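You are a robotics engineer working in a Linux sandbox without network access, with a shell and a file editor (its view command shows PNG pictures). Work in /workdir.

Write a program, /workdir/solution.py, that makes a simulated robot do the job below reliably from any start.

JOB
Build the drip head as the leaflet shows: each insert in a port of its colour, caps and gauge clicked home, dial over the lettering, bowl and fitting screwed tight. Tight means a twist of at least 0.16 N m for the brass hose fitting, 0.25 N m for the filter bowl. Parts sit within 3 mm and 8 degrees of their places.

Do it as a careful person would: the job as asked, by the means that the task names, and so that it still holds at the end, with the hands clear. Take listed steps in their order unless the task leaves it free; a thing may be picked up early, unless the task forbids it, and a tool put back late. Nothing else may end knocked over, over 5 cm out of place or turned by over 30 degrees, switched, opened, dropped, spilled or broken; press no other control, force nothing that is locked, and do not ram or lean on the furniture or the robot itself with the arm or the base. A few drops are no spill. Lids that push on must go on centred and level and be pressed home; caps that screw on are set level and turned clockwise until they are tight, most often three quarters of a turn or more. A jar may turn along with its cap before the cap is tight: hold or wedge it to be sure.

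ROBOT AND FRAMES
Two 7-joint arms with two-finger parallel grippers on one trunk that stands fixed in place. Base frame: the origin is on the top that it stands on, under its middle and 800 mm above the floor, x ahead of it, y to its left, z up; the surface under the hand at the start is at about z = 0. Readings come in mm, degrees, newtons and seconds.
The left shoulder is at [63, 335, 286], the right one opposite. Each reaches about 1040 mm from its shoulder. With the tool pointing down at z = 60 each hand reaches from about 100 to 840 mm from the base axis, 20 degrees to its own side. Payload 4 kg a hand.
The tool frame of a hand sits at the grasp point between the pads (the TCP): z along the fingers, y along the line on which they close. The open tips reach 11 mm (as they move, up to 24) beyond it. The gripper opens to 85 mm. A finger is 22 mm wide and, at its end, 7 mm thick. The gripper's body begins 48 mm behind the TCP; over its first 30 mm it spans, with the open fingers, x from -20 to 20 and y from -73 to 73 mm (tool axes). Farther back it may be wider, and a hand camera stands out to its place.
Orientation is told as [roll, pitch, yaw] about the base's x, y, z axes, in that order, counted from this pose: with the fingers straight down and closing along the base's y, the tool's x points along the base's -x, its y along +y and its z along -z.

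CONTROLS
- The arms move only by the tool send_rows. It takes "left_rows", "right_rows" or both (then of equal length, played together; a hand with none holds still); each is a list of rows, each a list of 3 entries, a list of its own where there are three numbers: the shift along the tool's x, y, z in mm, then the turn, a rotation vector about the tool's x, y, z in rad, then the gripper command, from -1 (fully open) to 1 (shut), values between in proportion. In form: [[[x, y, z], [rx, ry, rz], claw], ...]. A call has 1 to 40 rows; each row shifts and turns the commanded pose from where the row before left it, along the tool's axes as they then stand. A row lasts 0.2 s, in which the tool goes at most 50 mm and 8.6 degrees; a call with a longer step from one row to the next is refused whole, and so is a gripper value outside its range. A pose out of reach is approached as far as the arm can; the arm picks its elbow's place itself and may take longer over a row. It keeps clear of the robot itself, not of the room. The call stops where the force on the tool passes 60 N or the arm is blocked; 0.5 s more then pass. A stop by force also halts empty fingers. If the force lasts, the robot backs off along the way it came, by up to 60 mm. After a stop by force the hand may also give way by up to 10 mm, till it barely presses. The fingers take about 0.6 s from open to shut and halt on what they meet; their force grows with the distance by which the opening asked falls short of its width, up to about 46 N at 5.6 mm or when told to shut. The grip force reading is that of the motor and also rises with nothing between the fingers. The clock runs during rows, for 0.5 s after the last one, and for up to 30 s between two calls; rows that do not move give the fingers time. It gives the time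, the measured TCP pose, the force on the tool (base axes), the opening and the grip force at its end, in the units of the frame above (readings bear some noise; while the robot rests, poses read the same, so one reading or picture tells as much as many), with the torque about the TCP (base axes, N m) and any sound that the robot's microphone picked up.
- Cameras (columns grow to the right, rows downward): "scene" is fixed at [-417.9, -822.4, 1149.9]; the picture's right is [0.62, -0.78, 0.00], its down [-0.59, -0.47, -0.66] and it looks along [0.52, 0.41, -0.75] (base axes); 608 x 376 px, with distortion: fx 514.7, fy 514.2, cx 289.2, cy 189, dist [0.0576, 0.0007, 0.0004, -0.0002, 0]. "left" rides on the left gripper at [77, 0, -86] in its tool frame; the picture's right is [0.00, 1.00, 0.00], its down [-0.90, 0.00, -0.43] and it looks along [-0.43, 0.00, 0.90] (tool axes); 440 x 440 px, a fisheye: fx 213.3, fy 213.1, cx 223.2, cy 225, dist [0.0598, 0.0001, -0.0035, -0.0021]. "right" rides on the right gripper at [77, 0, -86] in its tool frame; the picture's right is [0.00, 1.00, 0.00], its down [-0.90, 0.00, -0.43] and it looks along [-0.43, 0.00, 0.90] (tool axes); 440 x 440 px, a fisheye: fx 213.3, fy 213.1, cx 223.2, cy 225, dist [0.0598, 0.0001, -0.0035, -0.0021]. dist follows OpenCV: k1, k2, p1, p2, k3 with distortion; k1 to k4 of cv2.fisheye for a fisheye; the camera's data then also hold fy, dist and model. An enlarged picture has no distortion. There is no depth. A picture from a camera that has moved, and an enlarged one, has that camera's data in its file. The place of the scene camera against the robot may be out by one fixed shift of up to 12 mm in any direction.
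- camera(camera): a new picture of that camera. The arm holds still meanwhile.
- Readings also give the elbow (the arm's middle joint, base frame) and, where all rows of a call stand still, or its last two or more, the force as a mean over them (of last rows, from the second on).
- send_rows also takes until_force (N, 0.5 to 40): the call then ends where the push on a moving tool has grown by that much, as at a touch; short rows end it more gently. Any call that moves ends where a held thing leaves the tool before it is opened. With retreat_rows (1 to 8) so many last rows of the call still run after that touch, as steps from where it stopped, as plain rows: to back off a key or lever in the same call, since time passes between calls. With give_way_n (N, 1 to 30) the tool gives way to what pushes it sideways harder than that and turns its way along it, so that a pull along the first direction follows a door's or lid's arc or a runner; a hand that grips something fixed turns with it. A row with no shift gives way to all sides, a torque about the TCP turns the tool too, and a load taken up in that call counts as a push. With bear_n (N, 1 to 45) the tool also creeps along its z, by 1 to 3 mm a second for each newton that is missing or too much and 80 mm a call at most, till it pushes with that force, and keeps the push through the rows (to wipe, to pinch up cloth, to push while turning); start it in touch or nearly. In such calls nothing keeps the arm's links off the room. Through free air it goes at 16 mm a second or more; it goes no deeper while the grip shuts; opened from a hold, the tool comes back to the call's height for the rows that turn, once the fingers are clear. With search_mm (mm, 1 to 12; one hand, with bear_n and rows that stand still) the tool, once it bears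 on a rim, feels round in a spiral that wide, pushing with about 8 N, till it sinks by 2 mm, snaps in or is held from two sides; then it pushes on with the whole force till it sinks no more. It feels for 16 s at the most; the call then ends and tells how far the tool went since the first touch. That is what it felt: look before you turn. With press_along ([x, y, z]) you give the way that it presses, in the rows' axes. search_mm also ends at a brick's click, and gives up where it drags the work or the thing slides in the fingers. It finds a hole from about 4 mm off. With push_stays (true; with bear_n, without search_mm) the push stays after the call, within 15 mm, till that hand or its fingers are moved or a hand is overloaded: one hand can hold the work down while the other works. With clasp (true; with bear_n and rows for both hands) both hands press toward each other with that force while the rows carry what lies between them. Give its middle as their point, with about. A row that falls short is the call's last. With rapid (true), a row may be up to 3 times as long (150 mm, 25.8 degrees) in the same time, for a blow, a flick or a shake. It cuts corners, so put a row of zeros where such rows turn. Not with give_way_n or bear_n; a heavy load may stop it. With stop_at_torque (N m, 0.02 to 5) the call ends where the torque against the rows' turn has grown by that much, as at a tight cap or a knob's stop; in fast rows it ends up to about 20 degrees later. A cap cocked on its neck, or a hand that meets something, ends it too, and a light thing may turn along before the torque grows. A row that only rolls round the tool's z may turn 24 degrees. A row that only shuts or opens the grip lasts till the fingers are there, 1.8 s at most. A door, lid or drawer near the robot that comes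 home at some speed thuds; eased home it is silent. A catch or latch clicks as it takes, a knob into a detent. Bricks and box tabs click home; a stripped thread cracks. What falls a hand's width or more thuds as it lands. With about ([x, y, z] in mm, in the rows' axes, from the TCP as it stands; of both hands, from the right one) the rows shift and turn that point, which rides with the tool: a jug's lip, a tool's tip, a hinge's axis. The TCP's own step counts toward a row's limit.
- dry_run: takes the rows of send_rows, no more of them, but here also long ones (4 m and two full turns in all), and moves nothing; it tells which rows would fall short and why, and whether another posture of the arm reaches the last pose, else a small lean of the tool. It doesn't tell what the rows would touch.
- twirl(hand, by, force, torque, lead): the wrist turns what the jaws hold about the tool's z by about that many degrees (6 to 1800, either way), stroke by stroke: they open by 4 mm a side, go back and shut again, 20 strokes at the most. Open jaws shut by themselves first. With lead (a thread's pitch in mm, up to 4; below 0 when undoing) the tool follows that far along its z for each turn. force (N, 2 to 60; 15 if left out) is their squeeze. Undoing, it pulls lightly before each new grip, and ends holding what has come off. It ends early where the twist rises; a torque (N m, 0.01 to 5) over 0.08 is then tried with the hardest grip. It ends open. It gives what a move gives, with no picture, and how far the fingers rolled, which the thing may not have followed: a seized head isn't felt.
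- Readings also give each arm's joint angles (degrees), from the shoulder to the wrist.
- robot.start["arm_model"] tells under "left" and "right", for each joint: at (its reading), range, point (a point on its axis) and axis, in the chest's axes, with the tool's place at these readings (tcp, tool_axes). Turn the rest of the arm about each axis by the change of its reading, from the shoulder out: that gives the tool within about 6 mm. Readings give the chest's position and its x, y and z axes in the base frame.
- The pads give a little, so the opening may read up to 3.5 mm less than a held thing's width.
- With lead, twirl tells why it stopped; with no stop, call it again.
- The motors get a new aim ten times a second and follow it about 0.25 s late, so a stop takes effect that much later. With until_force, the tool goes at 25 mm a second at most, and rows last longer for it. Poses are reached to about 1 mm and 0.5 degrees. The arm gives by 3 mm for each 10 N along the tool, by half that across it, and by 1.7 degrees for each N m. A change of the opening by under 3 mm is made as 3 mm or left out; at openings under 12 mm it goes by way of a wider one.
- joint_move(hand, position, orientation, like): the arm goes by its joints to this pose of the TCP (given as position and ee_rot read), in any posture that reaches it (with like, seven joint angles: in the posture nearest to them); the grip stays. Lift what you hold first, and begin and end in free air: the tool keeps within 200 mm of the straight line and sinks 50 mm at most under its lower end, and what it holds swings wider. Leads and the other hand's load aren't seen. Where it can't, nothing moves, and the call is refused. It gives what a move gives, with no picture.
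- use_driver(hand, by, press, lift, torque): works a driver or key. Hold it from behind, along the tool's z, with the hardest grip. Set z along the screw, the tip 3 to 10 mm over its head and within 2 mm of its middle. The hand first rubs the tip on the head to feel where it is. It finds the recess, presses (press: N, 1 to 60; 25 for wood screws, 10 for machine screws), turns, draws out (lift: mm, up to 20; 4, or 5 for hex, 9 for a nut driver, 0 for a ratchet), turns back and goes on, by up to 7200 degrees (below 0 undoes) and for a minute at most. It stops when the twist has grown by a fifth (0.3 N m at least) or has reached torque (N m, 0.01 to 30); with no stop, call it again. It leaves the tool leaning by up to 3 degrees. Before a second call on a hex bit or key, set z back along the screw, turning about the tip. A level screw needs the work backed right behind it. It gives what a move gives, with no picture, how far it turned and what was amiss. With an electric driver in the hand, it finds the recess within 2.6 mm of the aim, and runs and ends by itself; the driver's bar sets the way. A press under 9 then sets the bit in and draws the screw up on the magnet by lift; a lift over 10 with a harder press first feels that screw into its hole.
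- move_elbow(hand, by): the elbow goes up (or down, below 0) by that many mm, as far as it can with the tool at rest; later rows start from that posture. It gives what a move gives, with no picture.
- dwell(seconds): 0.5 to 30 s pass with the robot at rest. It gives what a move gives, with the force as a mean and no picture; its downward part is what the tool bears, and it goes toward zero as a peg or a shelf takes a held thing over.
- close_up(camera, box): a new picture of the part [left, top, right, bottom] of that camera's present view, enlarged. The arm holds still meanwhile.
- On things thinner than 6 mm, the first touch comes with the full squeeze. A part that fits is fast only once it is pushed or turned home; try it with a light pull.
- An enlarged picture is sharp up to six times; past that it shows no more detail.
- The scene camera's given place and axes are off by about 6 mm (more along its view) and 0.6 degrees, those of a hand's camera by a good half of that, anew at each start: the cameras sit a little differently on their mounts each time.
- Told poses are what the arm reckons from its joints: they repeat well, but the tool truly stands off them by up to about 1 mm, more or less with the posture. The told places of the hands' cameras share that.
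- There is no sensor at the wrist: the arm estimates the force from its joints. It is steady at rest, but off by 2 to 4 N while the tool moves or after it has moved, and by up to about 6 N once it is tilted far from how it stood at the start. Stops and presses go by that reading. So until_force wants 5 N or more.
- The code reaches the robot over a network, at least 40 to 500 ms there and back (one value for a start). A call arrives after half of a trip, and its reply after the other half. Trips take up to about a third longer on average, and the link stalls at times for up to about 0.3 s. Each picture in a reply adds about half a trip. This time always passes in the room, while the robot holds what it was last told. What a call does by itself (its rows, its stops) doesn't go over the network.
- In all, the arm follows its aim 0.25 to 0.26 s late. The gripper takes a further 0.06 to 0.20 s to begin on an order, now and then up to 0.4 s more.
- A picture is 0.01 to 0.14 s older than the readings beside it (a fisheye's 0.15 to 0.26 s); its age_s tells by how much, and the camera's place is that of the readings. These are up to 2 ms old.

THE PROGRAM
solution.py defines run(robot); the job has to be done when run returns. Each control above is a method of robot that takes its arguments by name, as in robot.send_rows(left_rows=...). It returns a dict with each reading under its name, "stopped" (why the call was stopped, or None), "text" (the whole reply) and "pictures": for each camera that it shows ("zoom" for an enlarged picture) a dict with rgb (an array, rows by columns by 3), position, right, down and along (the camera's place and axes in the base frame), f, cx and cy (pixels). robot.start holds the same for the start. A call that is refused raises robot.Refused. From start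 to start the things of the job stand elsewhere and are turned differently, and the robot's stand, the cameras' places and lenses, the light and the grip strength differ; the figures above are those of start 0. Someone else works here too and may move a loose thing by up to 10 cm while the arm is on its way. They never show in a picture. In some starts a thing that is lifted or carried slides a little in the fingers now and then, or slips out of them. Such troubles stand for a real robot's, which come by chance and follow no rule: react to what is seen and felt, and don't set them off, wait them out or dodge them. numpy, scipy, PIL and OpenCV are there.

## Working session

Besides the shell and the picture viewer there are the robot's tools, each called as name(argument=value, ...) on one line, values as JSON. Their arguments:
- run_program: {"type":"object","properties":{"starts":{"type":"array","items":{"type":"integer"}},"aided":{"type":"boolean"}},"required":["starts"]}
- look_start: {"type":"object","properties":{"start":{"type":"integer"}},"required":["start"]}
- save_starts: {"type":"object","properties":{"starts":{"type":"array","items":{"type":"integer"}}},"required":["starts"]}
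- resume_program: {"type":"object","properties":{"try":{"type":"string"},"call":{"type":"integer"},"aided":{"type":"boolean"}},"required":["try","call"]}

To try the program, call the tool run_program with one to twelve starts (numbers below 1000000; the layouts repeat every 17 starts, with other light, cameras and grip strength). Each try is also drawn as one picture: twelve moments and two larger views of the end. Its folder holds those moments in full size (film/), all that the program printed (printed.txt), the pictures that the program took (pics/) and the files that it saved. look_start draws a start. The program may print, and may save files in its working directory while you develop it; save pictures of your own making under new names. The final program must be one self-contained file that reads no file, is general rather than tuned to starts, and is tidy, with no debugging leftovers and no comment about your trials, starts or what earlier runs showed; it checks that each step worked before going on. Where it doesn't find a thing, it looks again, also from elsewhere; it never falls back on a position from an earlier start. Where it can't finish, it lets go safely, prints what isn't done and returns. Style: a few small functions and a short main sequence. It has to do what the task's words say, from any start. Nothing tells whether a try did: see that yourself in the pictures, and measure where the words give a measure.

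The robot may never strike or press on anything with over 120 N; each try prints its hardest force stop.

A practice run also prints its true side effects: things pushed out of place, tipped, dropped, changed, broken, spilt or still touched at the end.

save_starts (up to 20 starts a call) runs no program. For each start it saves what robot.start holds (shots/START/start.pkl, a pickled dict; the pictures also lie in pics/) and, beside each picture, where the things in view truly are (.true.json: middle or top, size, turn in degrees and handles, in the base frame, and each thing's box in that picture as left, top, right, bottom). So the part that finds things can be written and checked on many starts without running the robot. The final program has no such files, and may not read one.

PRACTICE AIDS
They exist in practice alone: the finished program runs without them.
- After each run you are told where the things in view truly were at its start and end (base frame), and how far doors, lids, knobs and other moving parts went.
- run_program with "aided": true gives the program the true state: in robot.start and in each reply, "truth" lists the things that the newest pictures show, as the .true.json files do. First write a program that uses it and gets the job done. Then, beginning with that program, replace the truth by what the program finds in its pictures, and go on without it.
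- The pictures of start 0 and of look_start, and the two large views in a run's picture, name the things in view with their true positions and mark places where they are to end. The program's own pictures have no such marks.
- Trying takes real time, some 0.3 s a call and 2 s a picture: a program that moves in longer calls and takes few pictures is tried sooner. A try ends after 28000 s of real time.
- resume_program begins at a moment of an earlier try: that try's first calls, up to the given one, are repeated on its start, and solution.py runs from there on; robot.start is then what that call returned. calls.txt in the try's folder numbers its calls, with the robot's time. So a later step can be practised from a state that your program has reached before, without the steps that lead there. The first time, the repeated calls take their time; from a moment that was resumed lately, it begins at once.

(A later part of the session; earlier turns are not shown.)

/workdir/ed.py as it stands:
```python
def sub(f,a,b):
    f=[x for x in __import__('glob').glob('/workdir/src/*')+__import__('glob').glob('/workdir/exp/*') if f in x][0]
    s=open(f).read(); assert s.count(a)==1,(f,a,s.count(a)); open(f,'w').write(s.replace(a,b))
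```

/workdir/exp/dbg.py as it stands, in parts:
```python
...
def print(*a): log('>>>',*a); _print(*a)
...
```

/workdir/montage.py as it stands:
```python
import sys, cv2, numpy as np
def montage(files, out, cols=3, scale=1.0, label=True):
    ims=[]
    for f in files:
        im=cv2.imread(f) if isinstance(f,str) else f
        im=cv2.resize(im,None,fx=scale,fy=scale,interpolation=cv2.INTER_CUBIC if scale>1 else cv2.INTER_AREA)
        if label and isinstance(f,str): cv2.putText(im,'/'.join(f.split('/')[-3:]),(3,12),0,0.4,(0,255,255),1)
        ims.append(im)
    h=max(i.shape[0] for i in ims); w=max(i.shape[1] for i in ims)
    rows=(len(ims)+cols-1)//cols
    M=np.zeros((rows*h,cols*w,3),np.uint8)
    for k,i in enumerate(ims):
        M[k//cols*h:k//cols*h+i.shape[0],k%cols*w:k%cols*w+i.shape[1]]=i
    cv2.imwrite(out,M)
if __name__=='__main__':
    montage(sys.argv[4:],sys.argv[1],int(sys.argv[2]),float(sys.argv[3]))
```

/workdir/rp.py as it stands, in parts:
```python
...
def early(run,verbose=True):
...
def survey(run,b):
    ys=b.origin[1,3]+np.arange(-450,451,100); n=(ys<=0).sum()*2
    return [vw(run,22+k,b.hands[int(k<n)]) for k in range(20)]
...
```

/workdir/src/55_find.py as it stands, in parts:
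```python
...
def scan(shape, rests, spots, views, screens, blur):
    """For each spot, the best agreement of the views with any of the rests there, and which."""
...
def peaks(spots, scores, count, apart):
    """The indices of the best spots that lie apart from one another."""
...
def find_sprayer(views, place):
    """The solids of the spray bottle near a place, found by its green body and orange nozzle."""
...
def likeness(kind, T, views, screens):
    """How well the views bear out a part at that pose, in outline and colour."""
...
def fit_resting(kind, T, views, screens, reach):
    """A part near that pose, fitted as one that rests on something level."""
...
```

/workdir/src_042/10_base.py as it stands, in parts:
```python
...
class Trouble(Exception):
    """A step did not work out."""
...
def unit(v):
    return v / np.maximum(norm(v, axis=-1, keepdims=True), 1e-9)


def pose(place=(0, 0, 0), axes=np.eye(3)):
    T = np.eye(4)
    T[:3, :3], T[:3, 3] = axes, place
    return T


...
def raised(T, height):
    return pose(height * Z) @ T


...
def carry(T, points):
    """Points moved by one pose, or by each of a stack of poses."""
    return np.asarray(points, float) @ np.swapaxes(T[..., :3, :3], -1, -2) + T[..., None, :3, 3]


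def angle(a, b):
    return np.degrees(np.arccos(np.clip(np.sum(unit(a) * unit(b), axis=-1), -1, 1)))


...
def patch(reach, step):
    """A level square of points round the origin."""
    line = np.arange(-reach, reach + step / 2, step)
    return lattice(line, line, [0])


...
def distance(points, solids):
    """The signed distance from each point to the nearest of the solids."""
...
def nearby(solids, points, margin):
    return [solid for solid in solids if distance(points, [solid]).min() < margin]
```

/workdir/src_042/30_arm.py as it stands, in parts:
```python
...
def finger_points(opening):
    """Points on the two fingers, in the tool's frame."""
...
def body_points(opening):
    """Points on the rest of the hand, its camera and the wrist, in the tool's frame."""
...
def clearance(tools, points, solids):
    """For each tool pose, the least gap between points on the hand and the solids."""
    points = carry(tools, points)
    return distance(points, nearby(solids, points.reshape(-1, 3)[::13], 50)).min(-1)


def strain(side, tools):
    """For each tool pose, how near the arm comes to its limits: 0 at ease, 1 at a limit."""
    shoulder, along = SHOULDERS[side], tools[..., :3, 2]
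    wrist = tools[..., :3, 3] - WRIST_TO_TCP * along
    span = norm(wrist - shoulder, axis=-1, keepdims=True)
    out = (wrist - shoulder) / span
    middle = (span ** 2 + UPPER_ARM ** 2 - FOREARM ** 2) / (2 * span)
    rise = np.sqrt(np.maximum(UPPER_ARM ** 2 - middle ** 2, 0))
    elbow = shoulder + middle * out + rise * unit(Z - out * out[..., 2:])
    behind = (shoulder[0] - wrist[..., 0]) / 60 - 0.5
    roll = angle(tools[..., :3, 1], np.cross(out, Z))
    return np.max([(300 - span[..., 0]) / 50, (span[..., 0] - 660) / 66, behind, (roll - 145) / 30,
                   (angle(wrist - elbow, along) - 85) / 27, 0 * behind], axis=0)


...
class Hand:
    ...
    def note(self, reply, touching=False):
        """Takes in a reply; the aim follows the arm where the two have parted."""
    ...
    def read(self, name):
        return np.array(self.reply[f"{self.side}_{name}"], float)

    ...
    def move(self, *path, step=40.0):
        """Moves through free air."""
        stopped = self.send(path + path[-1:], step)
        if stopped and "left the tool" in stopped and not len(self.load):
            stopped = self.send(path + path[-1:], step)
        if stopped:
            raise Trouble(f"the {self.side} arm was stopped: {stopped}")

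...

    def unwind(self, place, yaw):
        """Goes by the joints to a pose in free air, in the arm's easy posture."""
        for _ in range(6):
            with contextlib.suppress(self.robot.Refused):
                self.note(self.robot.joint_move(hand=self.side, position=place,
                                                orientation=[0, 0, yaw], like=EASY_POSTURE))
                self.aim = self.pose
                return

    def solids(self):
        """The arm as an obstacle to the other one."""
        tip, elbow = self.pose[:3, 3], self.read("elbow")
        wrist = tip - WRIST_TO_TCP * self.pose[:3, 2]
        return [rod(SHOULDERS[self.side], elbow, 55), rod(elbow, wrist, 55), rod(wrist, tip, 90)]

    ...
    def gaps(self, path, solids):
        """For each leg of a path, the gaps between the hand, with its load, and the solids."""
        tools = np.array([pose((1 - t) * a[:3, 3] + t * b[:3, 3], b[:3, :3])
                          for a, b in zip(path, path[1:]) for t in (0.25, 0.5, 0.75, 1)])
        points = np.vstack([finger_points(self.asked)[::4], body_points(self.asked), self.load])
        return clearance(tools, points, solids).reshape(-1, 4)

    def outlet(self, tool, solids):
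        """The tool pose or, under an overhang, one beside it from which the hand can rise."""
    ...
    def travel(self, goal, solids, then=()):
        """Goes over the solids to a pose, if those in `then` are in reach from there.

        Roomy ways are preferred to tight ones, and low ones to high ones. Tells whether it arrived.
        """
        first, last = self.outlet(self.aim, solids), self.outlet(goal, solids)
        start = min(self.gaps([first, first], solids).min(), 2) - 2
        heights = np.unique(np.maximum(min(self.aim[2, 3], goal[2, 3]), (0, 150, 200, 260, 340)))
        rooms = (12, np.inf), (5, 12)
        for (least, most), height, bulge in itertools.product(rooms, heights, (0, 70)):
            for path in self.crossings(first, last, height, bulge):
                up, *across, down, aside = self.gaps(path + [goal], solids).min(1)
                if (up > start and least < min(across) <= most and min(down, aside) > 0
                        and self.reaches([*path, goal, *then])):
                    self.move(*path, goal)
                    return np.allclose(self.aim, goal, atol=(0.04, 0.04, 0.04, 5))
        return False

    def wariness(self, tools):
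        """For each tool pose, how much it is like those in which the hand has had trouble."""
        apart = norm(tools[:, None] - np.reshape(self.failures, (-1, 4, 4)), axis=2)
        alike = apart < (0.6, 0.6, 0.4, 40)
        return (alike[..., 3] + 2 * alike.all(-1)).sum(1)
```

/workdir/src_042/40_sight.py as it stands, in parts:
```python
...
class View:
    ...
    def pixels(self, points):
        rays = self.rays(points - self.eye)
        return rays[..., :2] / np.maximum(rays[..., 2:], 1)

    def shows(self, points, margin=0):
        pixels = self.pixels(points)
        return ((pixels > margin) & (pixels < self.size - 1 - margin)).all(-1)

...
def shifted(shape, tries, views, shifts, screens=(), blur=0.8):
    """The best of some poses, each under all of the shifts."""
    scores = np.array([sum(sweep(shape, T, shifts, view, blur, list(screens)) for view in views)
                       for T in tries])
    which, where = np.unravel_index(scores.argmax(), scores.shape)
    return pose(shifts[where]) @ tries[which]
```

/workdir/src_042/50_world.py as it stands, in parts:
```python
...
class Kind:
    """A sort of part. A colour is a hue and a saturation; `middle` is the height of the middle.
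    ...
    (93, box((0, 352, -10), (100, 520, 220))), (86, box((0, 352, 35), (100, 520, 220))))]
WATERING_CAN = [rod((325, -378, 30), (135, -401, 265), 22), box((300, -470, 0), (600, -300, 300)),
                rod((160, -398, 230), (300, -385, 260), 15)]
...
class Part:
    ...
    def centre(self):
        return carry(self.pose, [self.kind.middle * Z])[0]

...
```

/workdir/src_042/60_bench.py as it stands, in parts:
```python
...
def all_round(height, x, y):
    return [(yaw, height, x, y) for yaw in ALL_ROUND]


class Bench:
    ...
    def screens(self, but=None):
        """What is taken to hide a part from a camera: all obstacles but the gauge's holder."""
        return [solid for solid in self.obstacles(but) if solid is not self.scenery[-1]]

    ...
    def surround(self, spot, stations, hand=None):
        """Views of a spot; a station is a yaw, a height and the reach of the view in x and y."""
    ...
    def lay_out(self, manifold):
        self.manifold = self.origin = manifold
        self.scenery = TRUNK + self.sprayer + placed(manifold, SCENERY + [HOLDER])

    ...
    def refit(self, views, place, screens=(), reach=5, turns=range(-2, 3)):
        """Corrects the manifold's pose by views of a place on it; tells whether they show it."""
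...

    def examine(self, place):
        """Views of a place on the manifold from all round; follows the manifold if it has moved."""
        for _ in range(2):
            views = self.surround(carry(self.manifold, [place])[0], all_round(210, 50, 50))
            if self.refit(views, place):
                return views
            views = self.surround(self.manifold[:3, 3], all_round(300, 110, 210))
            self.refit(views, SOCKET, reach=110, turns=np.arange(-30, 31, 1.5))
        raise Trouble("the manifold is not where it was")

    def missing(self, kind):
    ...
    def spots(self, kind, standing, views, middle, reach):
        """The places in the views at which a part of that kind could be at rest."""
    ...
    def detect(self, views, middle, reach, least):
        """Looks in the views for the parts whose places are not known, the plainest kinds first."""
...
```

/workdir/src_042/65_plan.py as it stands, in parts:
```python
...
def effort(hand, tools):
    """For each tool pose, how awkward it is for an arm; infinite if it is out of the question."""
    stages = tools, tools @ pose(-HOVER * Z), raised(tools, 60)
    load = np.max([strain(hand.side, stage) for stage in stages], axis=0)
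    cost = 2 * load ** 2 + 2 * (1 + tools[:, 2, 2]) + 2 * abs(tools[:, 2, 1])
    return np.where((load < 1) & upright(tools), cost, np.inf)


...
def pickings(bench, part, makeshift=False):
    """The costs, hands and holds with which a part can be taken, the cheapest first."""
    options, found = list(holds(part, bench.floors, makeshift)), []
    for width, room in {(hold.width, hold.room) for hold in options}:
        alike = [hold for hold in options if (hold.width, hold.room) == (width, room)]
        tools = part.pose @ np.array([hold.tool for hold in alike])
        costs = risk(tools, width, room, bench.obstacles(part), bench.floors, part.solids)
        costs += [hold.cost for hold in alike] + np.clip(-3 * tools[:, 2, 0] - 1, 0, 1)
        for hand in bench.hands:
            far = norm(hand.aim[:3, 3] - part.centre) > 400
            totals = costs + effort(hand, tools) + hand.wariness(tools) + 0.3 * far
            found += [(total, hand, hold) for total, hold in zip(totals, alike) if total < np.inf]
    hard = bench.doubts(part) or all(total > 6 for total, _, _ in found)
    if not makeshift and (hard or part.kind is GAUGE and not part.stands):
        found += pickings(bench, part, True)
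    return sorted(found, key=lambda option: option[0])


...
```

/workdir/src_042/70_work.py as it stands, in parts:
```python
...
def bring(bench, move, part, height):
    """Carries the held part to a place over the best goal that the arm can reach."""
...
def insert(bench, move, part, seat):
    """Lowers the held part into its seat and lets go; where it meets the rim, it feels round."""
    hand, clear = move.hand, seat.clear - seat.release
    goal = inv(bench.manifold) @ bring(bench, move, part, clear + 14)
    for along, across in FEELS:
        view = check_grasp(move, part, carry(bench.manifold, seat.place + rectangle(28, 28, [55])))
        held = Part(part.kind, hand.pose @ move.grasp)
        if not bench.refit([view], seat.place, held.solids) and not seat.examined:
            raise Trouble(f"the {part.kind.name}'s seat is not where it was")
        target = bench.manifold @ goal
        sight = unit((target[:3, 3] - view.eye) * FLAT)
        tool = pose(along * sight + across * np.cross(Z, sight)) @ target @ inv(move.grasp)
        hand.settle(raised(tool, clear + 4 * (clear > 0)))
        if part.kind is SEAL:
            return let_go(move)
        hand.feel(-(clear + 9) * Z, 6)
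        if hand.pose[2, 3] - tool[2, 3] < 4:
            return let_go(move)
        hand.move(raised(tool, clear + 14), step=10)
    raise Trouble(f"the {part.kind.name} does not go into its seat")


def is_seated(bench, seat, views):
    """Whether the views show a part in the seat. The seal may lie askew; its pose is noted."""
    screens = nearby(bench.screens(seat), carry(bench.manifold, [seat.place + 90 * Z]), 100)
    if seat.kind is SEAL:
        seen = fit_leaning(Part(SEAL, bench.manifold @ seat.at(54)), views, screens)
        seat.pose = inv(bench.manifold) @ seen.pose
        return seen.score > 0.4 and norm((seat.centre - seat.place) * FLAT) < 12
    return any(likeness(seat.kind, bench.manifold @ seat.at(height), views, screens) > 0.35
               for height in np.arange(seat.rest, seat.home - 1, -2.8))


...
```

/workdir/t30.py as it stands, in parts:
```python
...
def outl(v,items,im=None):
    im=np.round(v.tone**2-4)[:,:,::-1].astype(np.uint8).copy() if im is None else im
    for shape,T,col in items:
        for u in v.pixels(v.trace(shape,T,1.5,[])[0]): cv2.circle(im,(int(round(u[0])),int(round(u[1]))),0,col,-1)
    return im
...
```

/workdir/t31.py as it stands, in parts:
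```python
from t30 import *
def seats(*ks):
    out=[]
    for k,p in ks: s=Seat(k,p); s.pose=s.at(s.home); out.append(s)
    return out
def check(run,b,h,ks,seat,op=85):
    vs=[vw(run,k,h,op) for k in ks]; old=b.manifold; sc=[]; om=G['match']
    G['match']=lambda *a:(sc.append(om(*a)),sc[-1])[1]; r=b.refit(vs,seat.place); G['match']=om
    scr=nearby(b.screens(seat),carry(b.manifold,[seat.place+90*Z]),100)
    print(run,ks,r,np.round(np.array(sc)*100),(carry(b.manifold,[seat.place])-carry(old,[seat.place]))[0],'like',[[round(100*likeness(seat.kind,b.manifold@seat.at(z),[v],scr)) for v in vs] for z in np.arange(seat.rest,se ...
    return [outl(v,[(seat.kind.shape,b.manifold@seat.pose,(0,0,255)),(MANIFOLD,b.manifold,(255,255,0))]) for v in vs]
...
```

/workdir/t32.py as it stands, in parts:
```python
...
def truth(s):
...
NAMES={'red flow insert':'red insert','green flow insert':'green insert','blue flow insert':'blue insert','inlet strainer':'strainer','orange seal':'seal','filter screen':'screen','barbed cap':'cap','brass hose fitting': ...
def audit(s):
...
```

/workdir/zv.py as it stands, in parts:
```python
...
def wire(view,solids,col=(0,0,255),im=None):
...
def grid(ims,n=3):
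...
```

View /workdir/v/a.png

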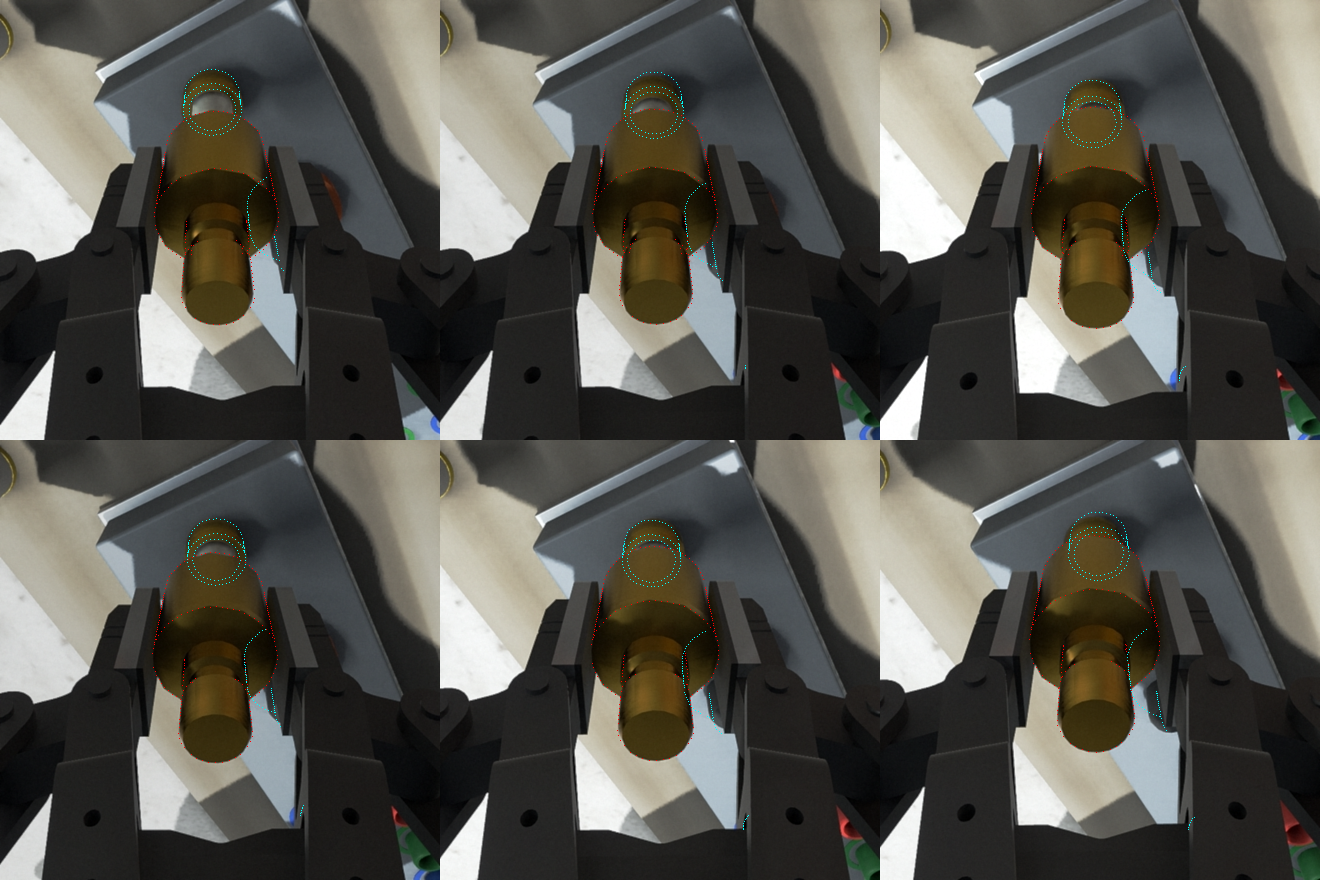

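```bash
cd /workdir && cat > t37.py <<'E'
from t32 import *
ims=[]
for s in map(int,sys.argv[1:]):
    b,vs=audit(s); T=truth(s); c=np.array([t for t,n in T.items() if 'strainer' in n][0],float); p=[p for p in b.loose if p.kind is STRAINER][0]; b.loose.remove(p)
    near=[v for v in vs if v.shows(c) or v.shows(p.centre)]; t=fit_resting(STRAINER,pose(c-14*Z),near,b.screens(),3)
    print(c,t.centre,round(t.score,2),[round(likeness(STRAINER,t.pose,[v],b.screens()),2) for v in near],[round(likeness(STRAINER,p.pose,[v],b.screens()),2) for v in near])
    for v in near[:4]:
        u=v.pixels((c+p.centre)/2); im=outl(v,[(STRAINER.shape,p.pose,(0,0,255))]); im=wire(v,TRUNK[:2],(255,0,0),im); ims.append(cv2.resize(cv2.getRectSubPix(im,(175,175),tuple(map(float,u))),(350,350)))
grid(ims,4)
E
python3 t37.py 37 38
```

```text
37 18 bowl|[372 149  52] 0.84 d-1; gauge_[197  42  23] 0.65 d-1; strainer_[65  3  8] 0.48 d64
[125.  24.  14.] [124.7  23.4  14. ] 0.5 [np.float64(0.34), np.float64(0.0), np.float64(0.61)] [np.float64(0.61), np.float64(0.65), np.float64(0.54)]
38 18 bowl|[373 150  51] 0.86 d-1; gauge_[285 207  10] 0.56 d-1; strainer_[66  2  8] 0.43 d74
[137.  24.  14.] [137.4  24.2  14. ] 0.5 [np.float64(0.36), np.float64(0.0), np.float64(0.6)] [np.float64(0.61), np.float64(0.6), np.float64(0.41)]
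```

View /workdir/v/a.png

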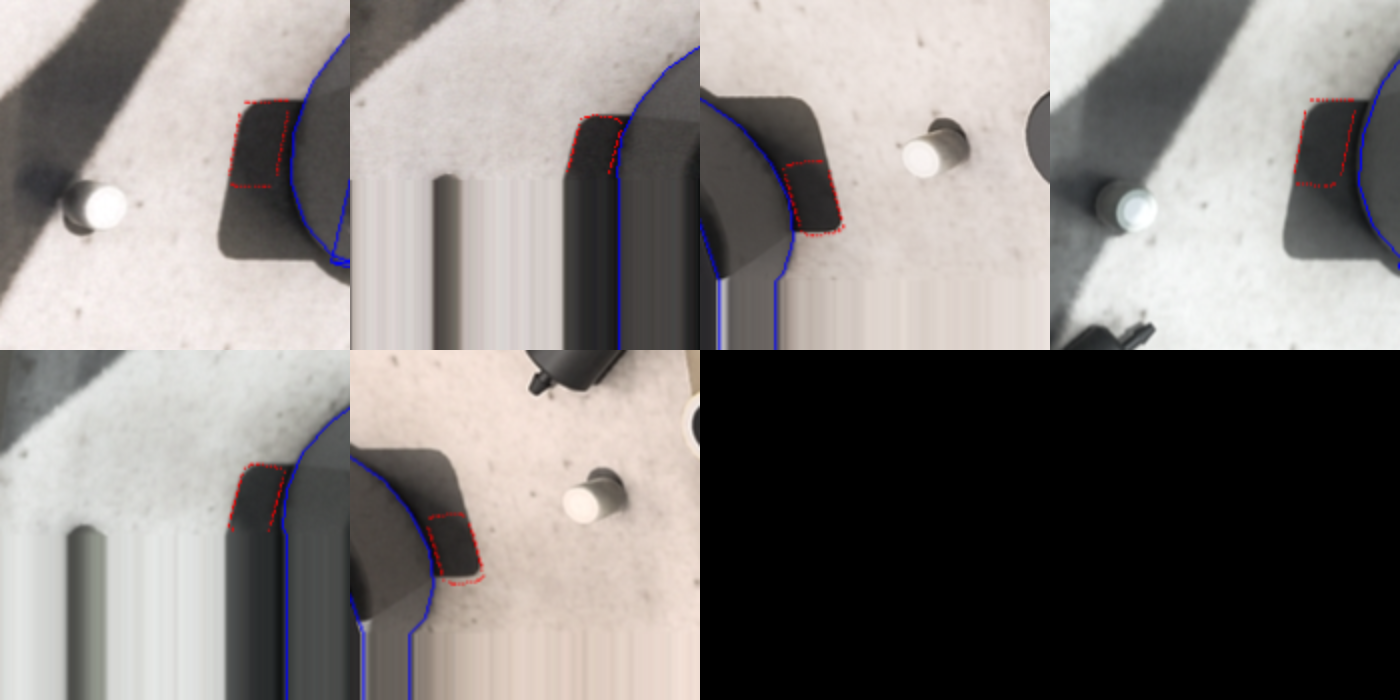

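```bash
cd /workdir && cat > t38.py <<'E'
from t32 import *
for s in map(int,sys.argv[1:]):
    run=f'042_start{s}'; b=early(run,False); vs=survey(run,b); oc=G['candidates']; rec=[]
    def cand(kind,*a):
        for p in oc(kind,*a): rec.append((p,p.score)); yield p
    G['candidates']=cand; b.detect(vs,b.origin[:3,3],560,0.25); G['candidates']=oc; T=truth(s)
    for kind in (STRAINER,SCREEN,CAP):
        d=lambda p:min([norm(carry(p.pose,[kind.height/2*Z])[0]-t) for t,n in T.items() if NAMES.get(n)==kind.name])
        L=sorted([(sc,p) for p,sc in rec if p.kind is kind],key=lambda x:-x[0]); F=[(sc,p) for sc,p in L if d(p)>25]
        print(s,kind.name,'true',[f"{'|' if p.stands else '_'}{sc:.2f}" for sc,p in L if d(p)<5][:8],'false',[f"{'|' if p.stands else '_'}{sc:.2f}@{p.centre[0]:.0f},{p.centre[1]:.0f}" for sc,p in F[:4]],flush=True)
E
(timeout 560 python3 t38.py 31 32 33 34 46 > /tmp/a1.txt 2>&1 & timeout 560 python3 t38.py 36 37 38 43 35 > /tmp/a2.txt 2>&1; wait; cat /tmp/a1.txt /tmp/a2.txt | tr -d "'")
```

```text
31 strainer true [|0.86, _0.57] false [_0.60@66,3, _0.54@224,164, _0.49@267,51, _0.47@440,-463]
31 screen true [|0.66] false [_0.70@253,-411, _0.59@208,163, _0.56@60,16, _0.52@105,-419]
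31 cap true [_0.72, _0.71, _0.71, |0.64, _0.53, _0.52] false [|0.39@161,115, _0.38@55,1, |0.28@58,2, _0.28@62,27]
32 strainer true [|0.64] false [_0.47@439,-613, _0.37@326,-742, _0.37@280,-67, _0.36@203,-597]
32 screen true [|0.79] false [_0.52@115,6, _0.42@272,-59, _0.42@131,-637, _0.39@210,72]
32 cap true [_0.71, _0.68, _0.67, _0.62, _0.62, _0.55] false [|0.45@219,-193, _0.31@218,-192, _0.29@338,-545, _0.25@63,27]
33 strainer true [|0.54] false [_0.46@439,-714, _0.44@201,-696, _0.44@390,-750, _0.43@281,152]
33 screen true [|0.75] false [_0.65@296,-148, _0.58@388,-561, _0.55@268,-690, _0.51@325,-851]
33 cap true [_0.71, _0.71, _0.68, _0.65, |0.65, _0.64, _0.60] false [_0.50@56,25, _0.40@129,-131, _0.36@283,150, |0.36@202,-206]
34 strainer true [|0.76] false [_0.53@66,4, _0.51@440,-513, |0.43@251,354, _0.42@404,-364]
34 screen true [|0.69] false [_0.55@164,-465, _0.53@58,18, _0.52@142,-515, |0.48@206,-241]
34 cap true [|0.68, _0.66, _0.64, _0.64, _0.60, _0.55] false [|0.37@205,-16, |0.36@337,350, _0.32@293,-715, _0.31@206,179]
46 strainer true [|0.80] false [_0.45@58,35, _0.42@326,-746, _0.38@314,-746, _0.34@204,-598]
46 screen true [|0.63] false [_0.50@198,-530, _0.48@286,-58, |0.48@208,-341, _0.45@64,14]
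46 cap true [_0.71, |0.69, _0.66, _0.62, _0.54, _0.39, _0.37] false [_0.48@56,3, _0.34@319,-52, |0.32@160,-25, |0.30@212,-165]
36 strainer true [|0.53] false [_0.62@61,4, _0.55@242,175, |0.50@245,169, _0.50@203,-697]
36 screen true [|0.84] false [_0.52@234,-575, _0.49@116,-661, _0.42@285,-644, _0.41@236,-330]
36 cap true [_0.73, _0.65, _0.64, _0.62, _0.58, _0.55] false [|0.45@215,-238, _0.36@325,-910, |0.34@333,121, |0.34@334,150]
37 strainer true [] false [_0.64@65,3, _0.60@321,-648, _0.49@438,-515, _0.49@294,-719]
37 screen true [|0.74] false [_0.67@259,-483, _0.56@60,18, _0.50@280,-418, _0.49@265,-13]
37 cap true [_0.66, |0.63, _0.63, _0.59, _0.58, _0.51] false [|0.37@205,93, |0.37@335,349, _0.34@287,-715, _0.31@189,29]
38 strainer true [] false [_0.57@66,2, _0.48@212,-490, _0.47@440,-513, |0.39@302,-717]
38 screen true [|0.73] false [_0.60@369,-535, _0.58@137,82, _0.51@60,16, _0.50@266,-12]
38 cap true [_0.70, _0.70, _0.70, _0.69, _0.62, _0.60] false [_0.39@203,-490, |0.39@210,59, _0.38@327,-710, _0.32@208,56]
43 strainer true [|0.72] false [_0.63@325,-451, _0.53@299,-519, _0.50@440,-314, _0.47@313,-451]
43 screen true [|0.85] false [_0.63@204,129, _0.55@477,-364, _0.54@105,215, _0.53@296,-180]
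43 cap true [_0.75, _0.69, _0.67, _0.67, _0.63, _0.58] false [|0.47@280,284, _0.39@222,265, _0.38@279,286, |0.37@335,549]
35 strainer true [|0.62] false [_0.51@223,433, _0.51@301,-618, _0.48@65,5, _0.47@438,-413]
35 screen true [|0.72] false [_0.44@242,264, _0.41@130,146, |0.39@234,434, _0.38@265,132]
35 cap true [_0.68, _0.62, _0.57, _0.54, _0.54, _0.51] false [_0.41@228,437, |0.40@228,437, _0.40@185,439, _0.37@294,-614]
```

```bash
cd /workdir && cat > t39.py <<'E'
from t32 import *
for s in map(int,sys.argv[1:]):
    run=f'042_start{s}'; b=early(run,False); vs=survey(run,b); b.detect(vs,b.origin[:3,3],560,0.25); T=truth(s); c=np.array([t for t,n in T.items() if 'strainer' in n][0],float)
    b.loose=[p for p in b.loose if p.kind is not STRAINER]; spots=b.spots(STRAINER,True,vs,b.origin[:3,3],560); scr=b.screens()
    for blur in (1.07,0.7):
        sc,_=scan(STRAINER.shape,[np.eye(4)],spots,vs,scr,blur); pk=peaks(spots,sc,40,12); d=norm((spots[pk]-c)[:,:2],axis=1)
        print(s,blur,'rank',d.argmin(),round(d.min()),round(sc[pk[d.argmin()]],2),[f'{sc[i]:.2f}@{spots[i][0]:.0f},{spots[i][1]:.0f}' for i in pk[:7]],flush=True)
E
(timeout 560 python3 t39.py 37 33 36 > /tmp/a1.txt 2>&1 & timeout 560 python3 t39.py 38 35 32 > /tmp/a2.txt 2>&1; wait; cat /tmp/a1.txt /tmp/a2.txt | tr -d "'")
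```

```text
37 1.07 rank 7 2 0.31 [0.35@294,-712, 0.34@318,-645, 0.33@430,-513, 0.32@263,150, 0.32@63,36, 0.32@248,86, 0.31@172,-14]
37 0.7 rank 0 2 0.37 [0.37@125,22, 0.34@294,-712, 0.33@316,-645, 0.31@430,-513, 0.30@230,326, 0.30@172,-14, 0.29@263,150]
33 1.07 rank 1 3 0.42 [0.52@284,-694, 0.42@249,26, 0.41@296,-915, 0.37@271,127, 0.37@346,152, 0.37@316,-842, 0.35@264,176]
33 0.7 rank 1 3 0.45 [0.46@284,-694, 0.45@249,26, 0.40@346,152, 0.38@271,127, 0.35@249,172, 0.35@296,-915, 0.31@257,60]
36 1.07 rank 0 4 0.53 [0.53@258,47, 0.44@245,169, 0.38@301,-917, 0.36@198,-176, 0.36@213,-697, 0.36@277,-587, 0.36@301,141]
36 0.7 rank 0 2 0.49 [0.49@258,45, 0.43@245,169, 0.35@269,128, 0.34@301,-915, 0.32@348,105, 0.32@339,156, 0.31@232,-352]
38 1.07 rank 7 0 0.31 [0.37@300,-717, 0.36@340,354, 0.35@432,-513, 0.32@240,26, 0.32@215,-490, 0.31@20,-182, 0.31@228,331]
38 0.7 rank 0 0 0.37 [0.37@137,24, 0.35@302,-717, 0.30@432,-513, 0.30@224,331, 0.30@340,354, 0.29@241,-554, 0.28@201,30]
35 1.07 rank 0 1 0.48 [0.48@193,198, 0.46@227,434, 0.38@300,-612, 0.35@255,273, 0.35@336,455, 0.34@431,-413, 0.34@270,-509]
35 0.7 rank 0 1 0.46 [0.46@193,198, 0.37@227,434, 0.36@300,-612, 0.34@255,273, 0.33@64,35, 0.32@431,-413, 0.31@336,455]
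32 1.07 rank 0 2 0.47 [0.47@293,141, 0.38@201,-20, 0.38@298,-817, 0.36@237,255, 0.36@328,-540, 0.35@431,-613, 0.34@311,-735]
32 0.7 rank 0 2 0.53 [0.53@293,141, 0.36@237,255, 0.35@201,-20, 0.35@298,-817, 0.33@259,244, 0.32@431,-613, 0.32@311,-738]
```

```bash
cd /workdir && cat t8.py; echo ------; cat t9.py; echo -----; cat ed.py lg.sh; ls found*.pkl | wc -l
```

```text
import sys,time,pickle
from offl import *
g=lib(); globals().update(g)
class Un(pickle.Unpickler):
    def persistent_load(s,p): return [k for k in KINDS if k.name==p[1]][0] if p[0]=='k' else None if p[0]=='r' else globals()[p[1]]
def load(f):
    c,step,col,d=Un(open(f,'rb')).load(); b=Bench.__new__(Bench); d.pop('floors',None); b.__dict__.update(d); [p.__dict__.setdefault('stops',[]) for p in d['loose']]; [h.__dict__.setdefault('camera',h.__dict__.get('eye')) for h in b.hands]; return b
def tl(T): return f"t{angle(T[:3,2],-Z):.0f}{'u' if T[2,0]>0.05 else 'd' if T[2,0]<-0.05 else ''}y{tilt_and_yaw(T)[1]:.0f}"
def show(b,p,seat,n=1):
    t=time.time(); ms=plan(b,p,seat)
    print(p.kind.name,p.centre.round(),'|' if p.stands else '_',len(ms),f'{time.time()-t:.1f}s',[f"{m.purpose} {m.hand.side} {m.cost:.1f} hold{m.hold.cost:.1f} {tl(p.pose@m.hold.tool)}>{tl(m.goals[0]@m.hold.tool)} {m.goals[0][:2,3].round()}" for m in ms[:n]])
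if __name__=='__main__':
    b=load('runs/029_start9/state01.pkl'); b.scenery=TRUNK+b.scenery[len(TRUNK):]
    p=[p for p in b.loose if p.kind is STRAINER][0]
    show(b,p,Seat(STRAINER,INLET))
    p.pose=pose((53,20,0))@STRAINER.lying(110); show(b,p,Seat(STRAINER,INLET),2)
    for p in b.loose:
        if p.kind in (CAP,*INSERTS.values()): show(b,p,Seat(p.kind,PORTS[1]))
------
from zv import *
from t23 import renew
import re
def redo(run,pk,a,z,drop=None,middle=None,reach=560,least=0.25):
    b=renew(load(f'runs/{run}/{pk}.pkl'),*[(-95,-420,42)]*run.endswith('14')); old=list(b.loose); b.loose=[p for p in old if drop and p.kind is not drop]
    calls=zooms(run,a,z); vs=[sview(run,c,b) for c in calls]
    t=time.time(); b.detect(vs,b.origin[:3,3] if middle is None else np.array(middle),reach,least); print(run,pk,len(vs),f'{time.time()-t:.0f}s',len(old),len(b.loose),flush=True)
    for p in b.loose:
        o=min((q for q in old if q.kind is p.kind),key=lambda q:np.linalg.norm(q.centre-p.centre),default=None)
        d=np.linalg.norm(o.corners(0).mean(0)-p.corners(0).mean(0)) if o else 99
        if d>1: print('  ',p.kind.name,p.centre.round(),f'{p.score:.2f} pitch {p.pose[2,2]:.2f} x {p.pose[2,0]:.2f} was',o and o.centre.round(),o and f'{o.score:.2f}')
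    return b,vs
if __name__=='__main__':
    for run in sys.argv[1:]:
        end=int(re.search(r'\[(\d+) [^\n]*SAVED',open(f'runs/{run}/log.txt').read()).group(1))
        redo(run,'state00',zooms(run,0,end)[-20]-1,end)
-----
def sub(f,a,b):
    f=[x for x in __import__('glob').glob('/workdir/src/*')+__import__('glob').glob('/workdir/exp/*') if f in x][0]
    s=open(f).read(); assert s.count(a)==1,(f,a,s.count(a)); open(f,'w').write(s.replace(a,b))
#!/bin/bash
# usage: lg.sh run_start [sed range] : compact log
sed -n "${2:-1,\$}p" /workdir/runs/$1/log.txt | grep -v "refit True\|  over \|snap None" | sed -E 's/ [0-9]+s [0-9]+r\]/]/; s/  +/ /g; s/side \[[^]]*\] //; s/ \((right|left) hand\)//; s/cost //; s/; the commanded pose.*//; s/\[ /[/g' | cut -c1-${3:-170}
11
```

```bash
cd /workdir && cat > t40.py <<'E'
from t32 import *
class Pk(pickle.Pickler):
    def persistent_id(s,o): return ('k',o.name) if isinstance(o,Kind) else ('r',0) if isinstance(o,R) else ('c',o.__name__) if isinstance(o,type) and o.__name__ in ('Bench','Hand','Part','Seat') else None
for n in ('Bench','Hand','Part','Seat'): G[n].__module__='__main__'
for s in map(int,sys.argv[1:]):
    run=f'042_start{s}'; b=early(run,False); h=b.hands[1]
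    b.sprayer=find_sprayer([vw(run,k,h) for k in range(6,10)],carry(b.origin @ BOARD[0], [(0, -BOARD[1][1] - 70, 0)])[0] * FLAT); b.lay_out(b.origin)
    vs=survey(run,b); b.detect(vs,b.origin[:3,3],560,0.25)
    Pk(open(f'exp/b{s}.pkl','wb')).dump((0,0,None,b.__dict__)); T=truth(s); out=[]
    for p in b.loose:
        c=carry(p.pose,[p.kind.height/2*Z])[0]; d=min([norm(c-t) for t,n in T.items() if NAMES.get(n)==p.kind.name],default=-1)
        if d>4 or p.kind is STRAINER or p.score<0.5: out.append(f"{p.kind.name}{'|' if p.stands else '_'}{c.round().astype(int)} {p.score:.2f} d{d:.0f}")
    print(s,len(b.loose),'; '.join(out),flush=True)
E
python3 - <<'E'
from ed import sub
sub('50_','SCREEN = Kind("screen"','STRAINER.step = 1.5\nSCREEN = Kind("screen"')
sub('55_','2 * kind.count + 3, kind.radius + 4','2 * kind.count + 5, kind.radius + 4')
sub('60_','part.score *= 0.75 if lying','part.score *= 0.7 if lying')
E
cat offl.py | head -20
(timeout 570 python3 t40.py 31 32 33 34 46 > /tmp/a1.txt 2>&1 & timeout 570 python3 t40.py 36 37 38 43 35 > /tmp/a2.txt 2>&1; wait; cat /tmp/a1.txt /tmp/a2.txt | tr -d "'")
```

```text
import pickle,glob,sys,numpy as np,cv2,types
from montage import montage
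def lib():
    g={}
    exec(compile(''.join(open(f).read() for f in sorted(glob.glob('/workdir/'+__import__('os').environ.get('SRC','src')+'/[1-8]*.py'))),'lib','exec'),g)
    return g
def data(s):
    return pickle.load(open(sorted(glob.glob(f'/workdir/runs/*_start{s}/data.pkl'))[-1],'rb'))
class FakeHand:
    def __init__(s,side): s.side=side; s.mount=np.eye(4)
    def read(s,n): return s.opening
def views(d,View):
    H={s:FakeHand(s) for s in ('left','right')}; out=[]
    for v in d['views']:
        h=H[v['side']]; h.pose=v['pose']; h.opening=v['opening']
        w=View(v['pic'],h); w.tag=v['tag']; w.tool=v['pose']; w.truth=v['truth']; out.append(w)
    return H,out
def draw(view,items,scale=1,img=None):
    im=cv2.resize(view.rgb[:,:,::-1].astype(np.uint8),None,fx=scale,fy=scale,interpolation=cv2.INTER_CUBIC) if img is None else img
    for shape,T,col in items:
31 18 strainer|[297 139  27] 0.86 d1
32 18 strainer|[293 141  14] 0.64 d2
33 18 fitting_[ 78 -13  17] 0.48 d2; strainer|[248  26  14] 0.50 d3
34 18 strainer|[244  94  27] 0.76 d1
36 18 strainer|[257  44  14] 0.53 d1
37 18 strainer|[125  23  14] 0.50 d1
38 18 strainer|[137  24  14] 0.50 d0
43 18 strainer|[239 382  27] 0.72 d1
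```

```bash
cd /workdir; cat /tmp/a1.txt /tmp/a2.txt; ls exp/b*.pkl; ps aux | grep -c "t40.py"; diff -r src src_042 | head -80
```

```text
31 18 strainer|[297 139  27] 0.86 d1
32 18 strainer|[293 141  14] 0.64 d2
33 18 fitting_[ 78 -13  17] 0.48 d2; strainer|[248  26  14] 0.50 d3
34 18 strainer|[244  94  27] 0.76 d1
36 18 strainer|[257  44  14] 0.53 d1
37 18 strainer|[125  23  14] 0.50 d1
38 18 strainer|[137  24  14] 0.50 d0
43 18 strainer|[239 382  27] 0.72 d1
exp/b31.pkl
exp/b32.pkl
exp/b33.pkl
exp/b34.pkl
exp/b36.pkl
exp/b37.pkl
exp/b38.pkl
exp/b43.pkl
1
diff -r src/50_world.py src_042/50_world.py
53d52
< STRAINER.step = 1.5
diff -r src/55_find.py src_042/55_find.py
72,75c72
<     """Corrects a camera's mount so that its views agree about the manifold's pose; gives that.
< 
<     All points of a view share the error of the arm's pose, so that each view counts only once.
<     """
---
>     """Corrects a camera's mount so that its views agree about the manifold's pose; gives that."""
82c79
<         gaps = [(view.pixels(carry(T, points)) - pixels).ravel() / scale / 0.4
---
>         gaps = [(view.pixels(carry(T, points)) - pixels).ravel() / scale
84,85c81
<         gaps = [gap / np.sqrt(len(gap) / 2 * np.hypot(1, gap / 2)) for gap in gaps]
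<         return np.concatenate(gaps + [guess[:6] / (4, 4, 8, 0.3, 0.3, 0.2)])
---
>         return np.concatenate(gaps + [guess[:6] / (5, 5, 5, 0.4, 0.4, 0.4)])
92c88
<         guess = optimize.least_squares(misses, guess).x
---
>         guess = optimize.least_squares(misses, guess, loss="soft_l1", f_scale=0.3).x
231c227
<     for i in peaks(spots, scores * np.minimum(0.2 + tint, 1), 2 * kind.count + 5, kind.radius + 4):
---
>     for i in peaks(spots, scores * np.minimum(0.2 + tint, 1), 2 * kind.count + 3, kind.radius + 4):
diff -r src/60_bench.py src_042/60_bench.py
181c181
<                         part.score *= 0.7 if lying and kind in (SCREEN, STRAINER) else 1
---
>                         part.score *= 0.75 if lying and kind in (SCREEN, STRAINER) else 1
```

```bash
cd /workdir && python3 - <<'E'
from ed import sub
sub('30_','''def strain(side, tools):
    """For each tool pose, how near the arm comes to its limits: 0 at ease, 1 at a limit."""
    shoulder, along = SHOULDERS[side], tools[..., :3, 2]
    wrist = tools[..., :3, 3] - WRIST_TO_TCP * along
    span = norm(wrist - shoulder, axis=-1, keepdims=True)
    out = (wrist - shoulder) / span
    middle = (span ** 2 + UPPER_ARM ** 2 - FOREARM ** 2) / (2 * span)
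    rise = np.sqrt(np.maximum(UPPER_ARM ** 2 - middle ** 2, 0))
    elbow = shoulder + middle * out + rise * unit(Z - out * out[..., 2:])
    behind = (shoulder[0] - wrist[..., 0]) / 60 - 0.5
    roll = angle(tools[..., :3, 1], np.cross(out, Z))
    return np.max([(300 - span[..., 0]) / 50, (span[..., 0] - 660) / 66, behind, (roll - 145) / 30,
                   (angle(wrist - elbow, along) - 85) / 27, 0 * behind], axis=0)
''','''def forearm(side, tools, swivel=0):
    """For each tool pose, the wrist and the elbow, which is up or swung aside by the swivel."""
    shoulder, wrist = SHOULDERS[side], tools[..., :3, 3] - WRIST_TO_TCP * tools[..., :3, 2]
    out, span = unit(wrist - shoulder), norm(wrist - shoulder, axis=-1, keepdims=True)
    middle = (span ** 2 + UPPER_ARM ** 2 - FOREARM ** 2) / (2 * span)
    rise = np.sqrt(np.maximum(UPPER_ARM ** 2 - middle ** 2, 0))
    aside = unit(np.cross(out, Z))
    up = unit(np.cross(aside, out) + np.tan(np.radians(swivel)) * aside)
    return wrist, shoulder + middle * out + rise * up


def forearm_gap(side, tools, solids):
    """For each tool pose, the least gap between the forearm and the solids."""
    points = np.vstack([np.linspace(*forearm(side, tools, swivel), 7) for swivel in (-35, 0, 35)])
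    return distance(points, nearby(solids, points[:3], 150)).min(0) - 50


def strain(side, tools):
    """For each tool pose, how near the arm comes to its limits: 0 at ease, 1 at a limit."""
    wrist, elbow = forearm(side, tools)
    out = wrist - SHOULDERS[side]
    span, behind = norm(out, axis=-1), -out[..., 0] / 60 - 0.5
    roll = angle(tools[..., :3, 1], np.cross(out, Z))
    return np.max([(300 - span) / 50, (span - 660) / 66, behind, (roll - 145) / 30,
                   (angle(wrist - elbow, tools[..., :3, 2]) - 85) / 27, 0 * span], axis=0)
''')
sub('30_','''    def unwind(self, place, yaw):''','''    def raise_elbow(self):
        """Brings the elbow back up if the arm has let it sink."""
        sunk = forearm(self.side, self.pose)[1][2] - self.read("elbow")[2]
        if sunk > 25:
            with contextlib.suppress(self.robot.Refused):
                self.note(self.robot.move_elbow(hand=self.side, by=sunk))

    def unwind(self, place, yaw):''')
sub('30_','''the gaps between the hand, with its load, and the solids."""
        tools = np.array([pose((1 - t) * a[:3, 3] + t * b[:3, 3], b[:3, :3])
                          for a, b in zip(path, path[1:]) for t in (0.25, 0.5, 0.75, 1)])
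        points = np.vstack([finger_points(self.asked)[::4], body_points(self.asked), self.load])
        return clearance(tools, points, solids).reshape(-1, 4)
''','''the least gap between the arm, with its load, and the solids."""
        tools = np.array([pose((1 - t) * a[:3, 3] + t * b[:3, 3], b[:3, :3])
                          for a, b in zip(path, path[1:]) for t in np.arange(1, 7) / 6])
        points = np.vstack([finger_points(self.asked)[::4], body_points(self.asked), self.load])
        gaps = np.minimum(clearance(tools, points, solids), forearm_gap(self.side, tools, solids))
        return gaps.reshape(-1, 6).min(1)
''')
sub('30_','''        first, last = self.outlet(self.aim, solids), self.outlet(goal, solids)
''','''        self.raise_elbow()
        first, last = self.outlet(self.aim, solids), self.outlet(goal, solids)
''')
sub('30_','self.gaps(path + [goal], solids).min(1)','self.gaps(path + [goal], solids)')
sub('30_','''                    self.move(*path, goal)
''','''                    self.move(*path, goal)
                    self.raise_elbow()
''')
sub('50_','''rod((325, -378, 30), (135, -401, 265), 22)''','''rod((325, -378, 30), (128, -402, 274), 30)''')
sub('65_','''            totals = costs + effort(hand, tools) + hand.wariness(tools) + 0.3 * far
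''','''            totals = costs + effort(hand, tools) + hand.wariness(tools) + 0.3 * far
            totals[forearm_gap(hand.side, tools, bench.scenery) < 5] = np.inf
''')
# a clear view of the seat
sub('70_','''    hand, clear = move.hand, seat.clear - seat.release
    goal = inv(bench.manifold) @ bring(bench, move, part, clear + 14)
''','''    hand, clear = move.hand, seat.clear - seat.release
    lookout = clear + 8 + min(1.7 * part.kind.radius, 28)
    goal = inv(bench.manifold) @ bring(bench, move, part, lookout)
''')
sub('70_','hand.move(raised(tool, clear + 14), step=10)','hand.move(raised(tool, lookout), step=10)')
sub('70_','''    return any(likeness(seat.kind, bench.manifold @ seat.at(height), views, screens) > 0.35
               for height in np.arange(seat.rest, seat.home - 1, -2.8))
''','''    tries = [bench.manifold @ seat.at(z) for z in np.arange(seat.rest, seat.home - 1, -2.8)]
    tries.append(shifted(seat.kind.shape, tries, views, patch(3, 1), screens))
    return any(likeness(seat.kind, T, views, screens) > 0.35 for T in tries)
''')
sub('60_','''    def examine(self, place):
        """Views of a place on the manifold from all round; follows the manifold if it has moved."""
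        for _ in range(2):
            views = self.surround(carry(self.manifold, [place])[0], all_round(210, 50, 50))
            if self.refit(views, place):
                return views
            views = self.surround(self.manifold[:3, 3], all_round(300, 110, 210))
            self.refit(views, SOCKET, reach=110, turns=np.arange(-30, 31, 1.5))
        raise Trouble("the manifold is not where it was")
''','''    def follow_manifold(self):
        """Finds the manifold anew, near where it was, in views of the whole of it."""
        views = self.surround(self.manifold[:3, 3], all_round(300, 110, 210))
        if not self.refit(views, SOCKET, reach=12, turns=range(-4, 5), least=0.45):
            self.refit(views, SOCKET, reach=110, turns=np.arange(-30, 31, 1.5))

    def examine(self, place):
        """Views of a place on the manifold from all round."""
        views = self.surround(carry(self.manifold, [place])[0], all_round(210, 50, 50))
        if not self.refit(views, place):
            raise Trouble("the manifold is not where it was")
        return views
''')
E
grep -n "refit True" -a runs/0[34]*/log.txt | grep -a -E "\[( ?-?[0-9]+\. ?){8}\]" | head -3 | cut -c1-200; grep -a -h "refit" runs/0[34]*/log.txt | grep -a -v "True" | cut -c1-160 | head -20
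```

```text
runs/031_start0/log.txt:27:[128 233s 266r]   refit True [67. 50. 58. 57. 68. 49. 57. 56.] by [0.2 0.3] at [298.2 -83.4] yaw 0.03 #4
runs/031_start9/log.txt:48:[189 377s 428r]   refit True [87. 89. 87. 85. 87. 88. 87. 85.] by [-0.2  0.3] at [297.1 186.7] yaw -0.29 #13
runs/031_start9/log.txt:60:[238 509s 547r]   refit True [84. 88. 86. 86. 84. 88. 86. 86.] by [ 0.1 -0.1] at [297.2 186.6] yaw -0.36 #23
[2583 4353s 7079r]   refit False [28.  0.] by [0. 0.] at [298.2  66.9] yaw 0.11 #249
[2749 4686s 7457r]   refit False [26. 24.] by [0. 0.] at [297.2  65.5] yaw 0.19 #289
[2755 4695s 7471r]   refit False [26. 23.] by [0. 0.] at [297.2  65.5] yaw 0.19 #291
[2761 4705s 7485r]   refit False [26. 26.] by [0. 0.] at [297.2  65.5] yaw 0.19 #293
[2767 4714s 7500r]   refit False [21. 22.] by [0. 0.] at [297.2  65.5] yaw 0.19 #295
[2773 4723s 7514r]   refit False [26. 26.] by [0. 0.] at [297.2  65.5] yaw 0.19 #297
[2784 4741s 7542r]   refit False [27. 26.] by [0. 0.] at [297.   65.5] yaw 0.01 #301
[2788 4748s 7555r]   refit False [28. 27.] by [0. 0.] at [297.   65.5] yaw 0.01 #303
[3032 5177s 8090r]   refit False [24. 26.] by [0. 0.] at [302.   64.6] yaw 0.10 #373
[3252 5593s 8562r]   refit False [ 23. -11.] by [0. 0.] at [305.5  57.1] yaw 0.09 #433
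[3256 5601s 8574r]   refit False [21. 16.] by [0. 0.] at [305.5  57.1] yaw 0.09 #435
```

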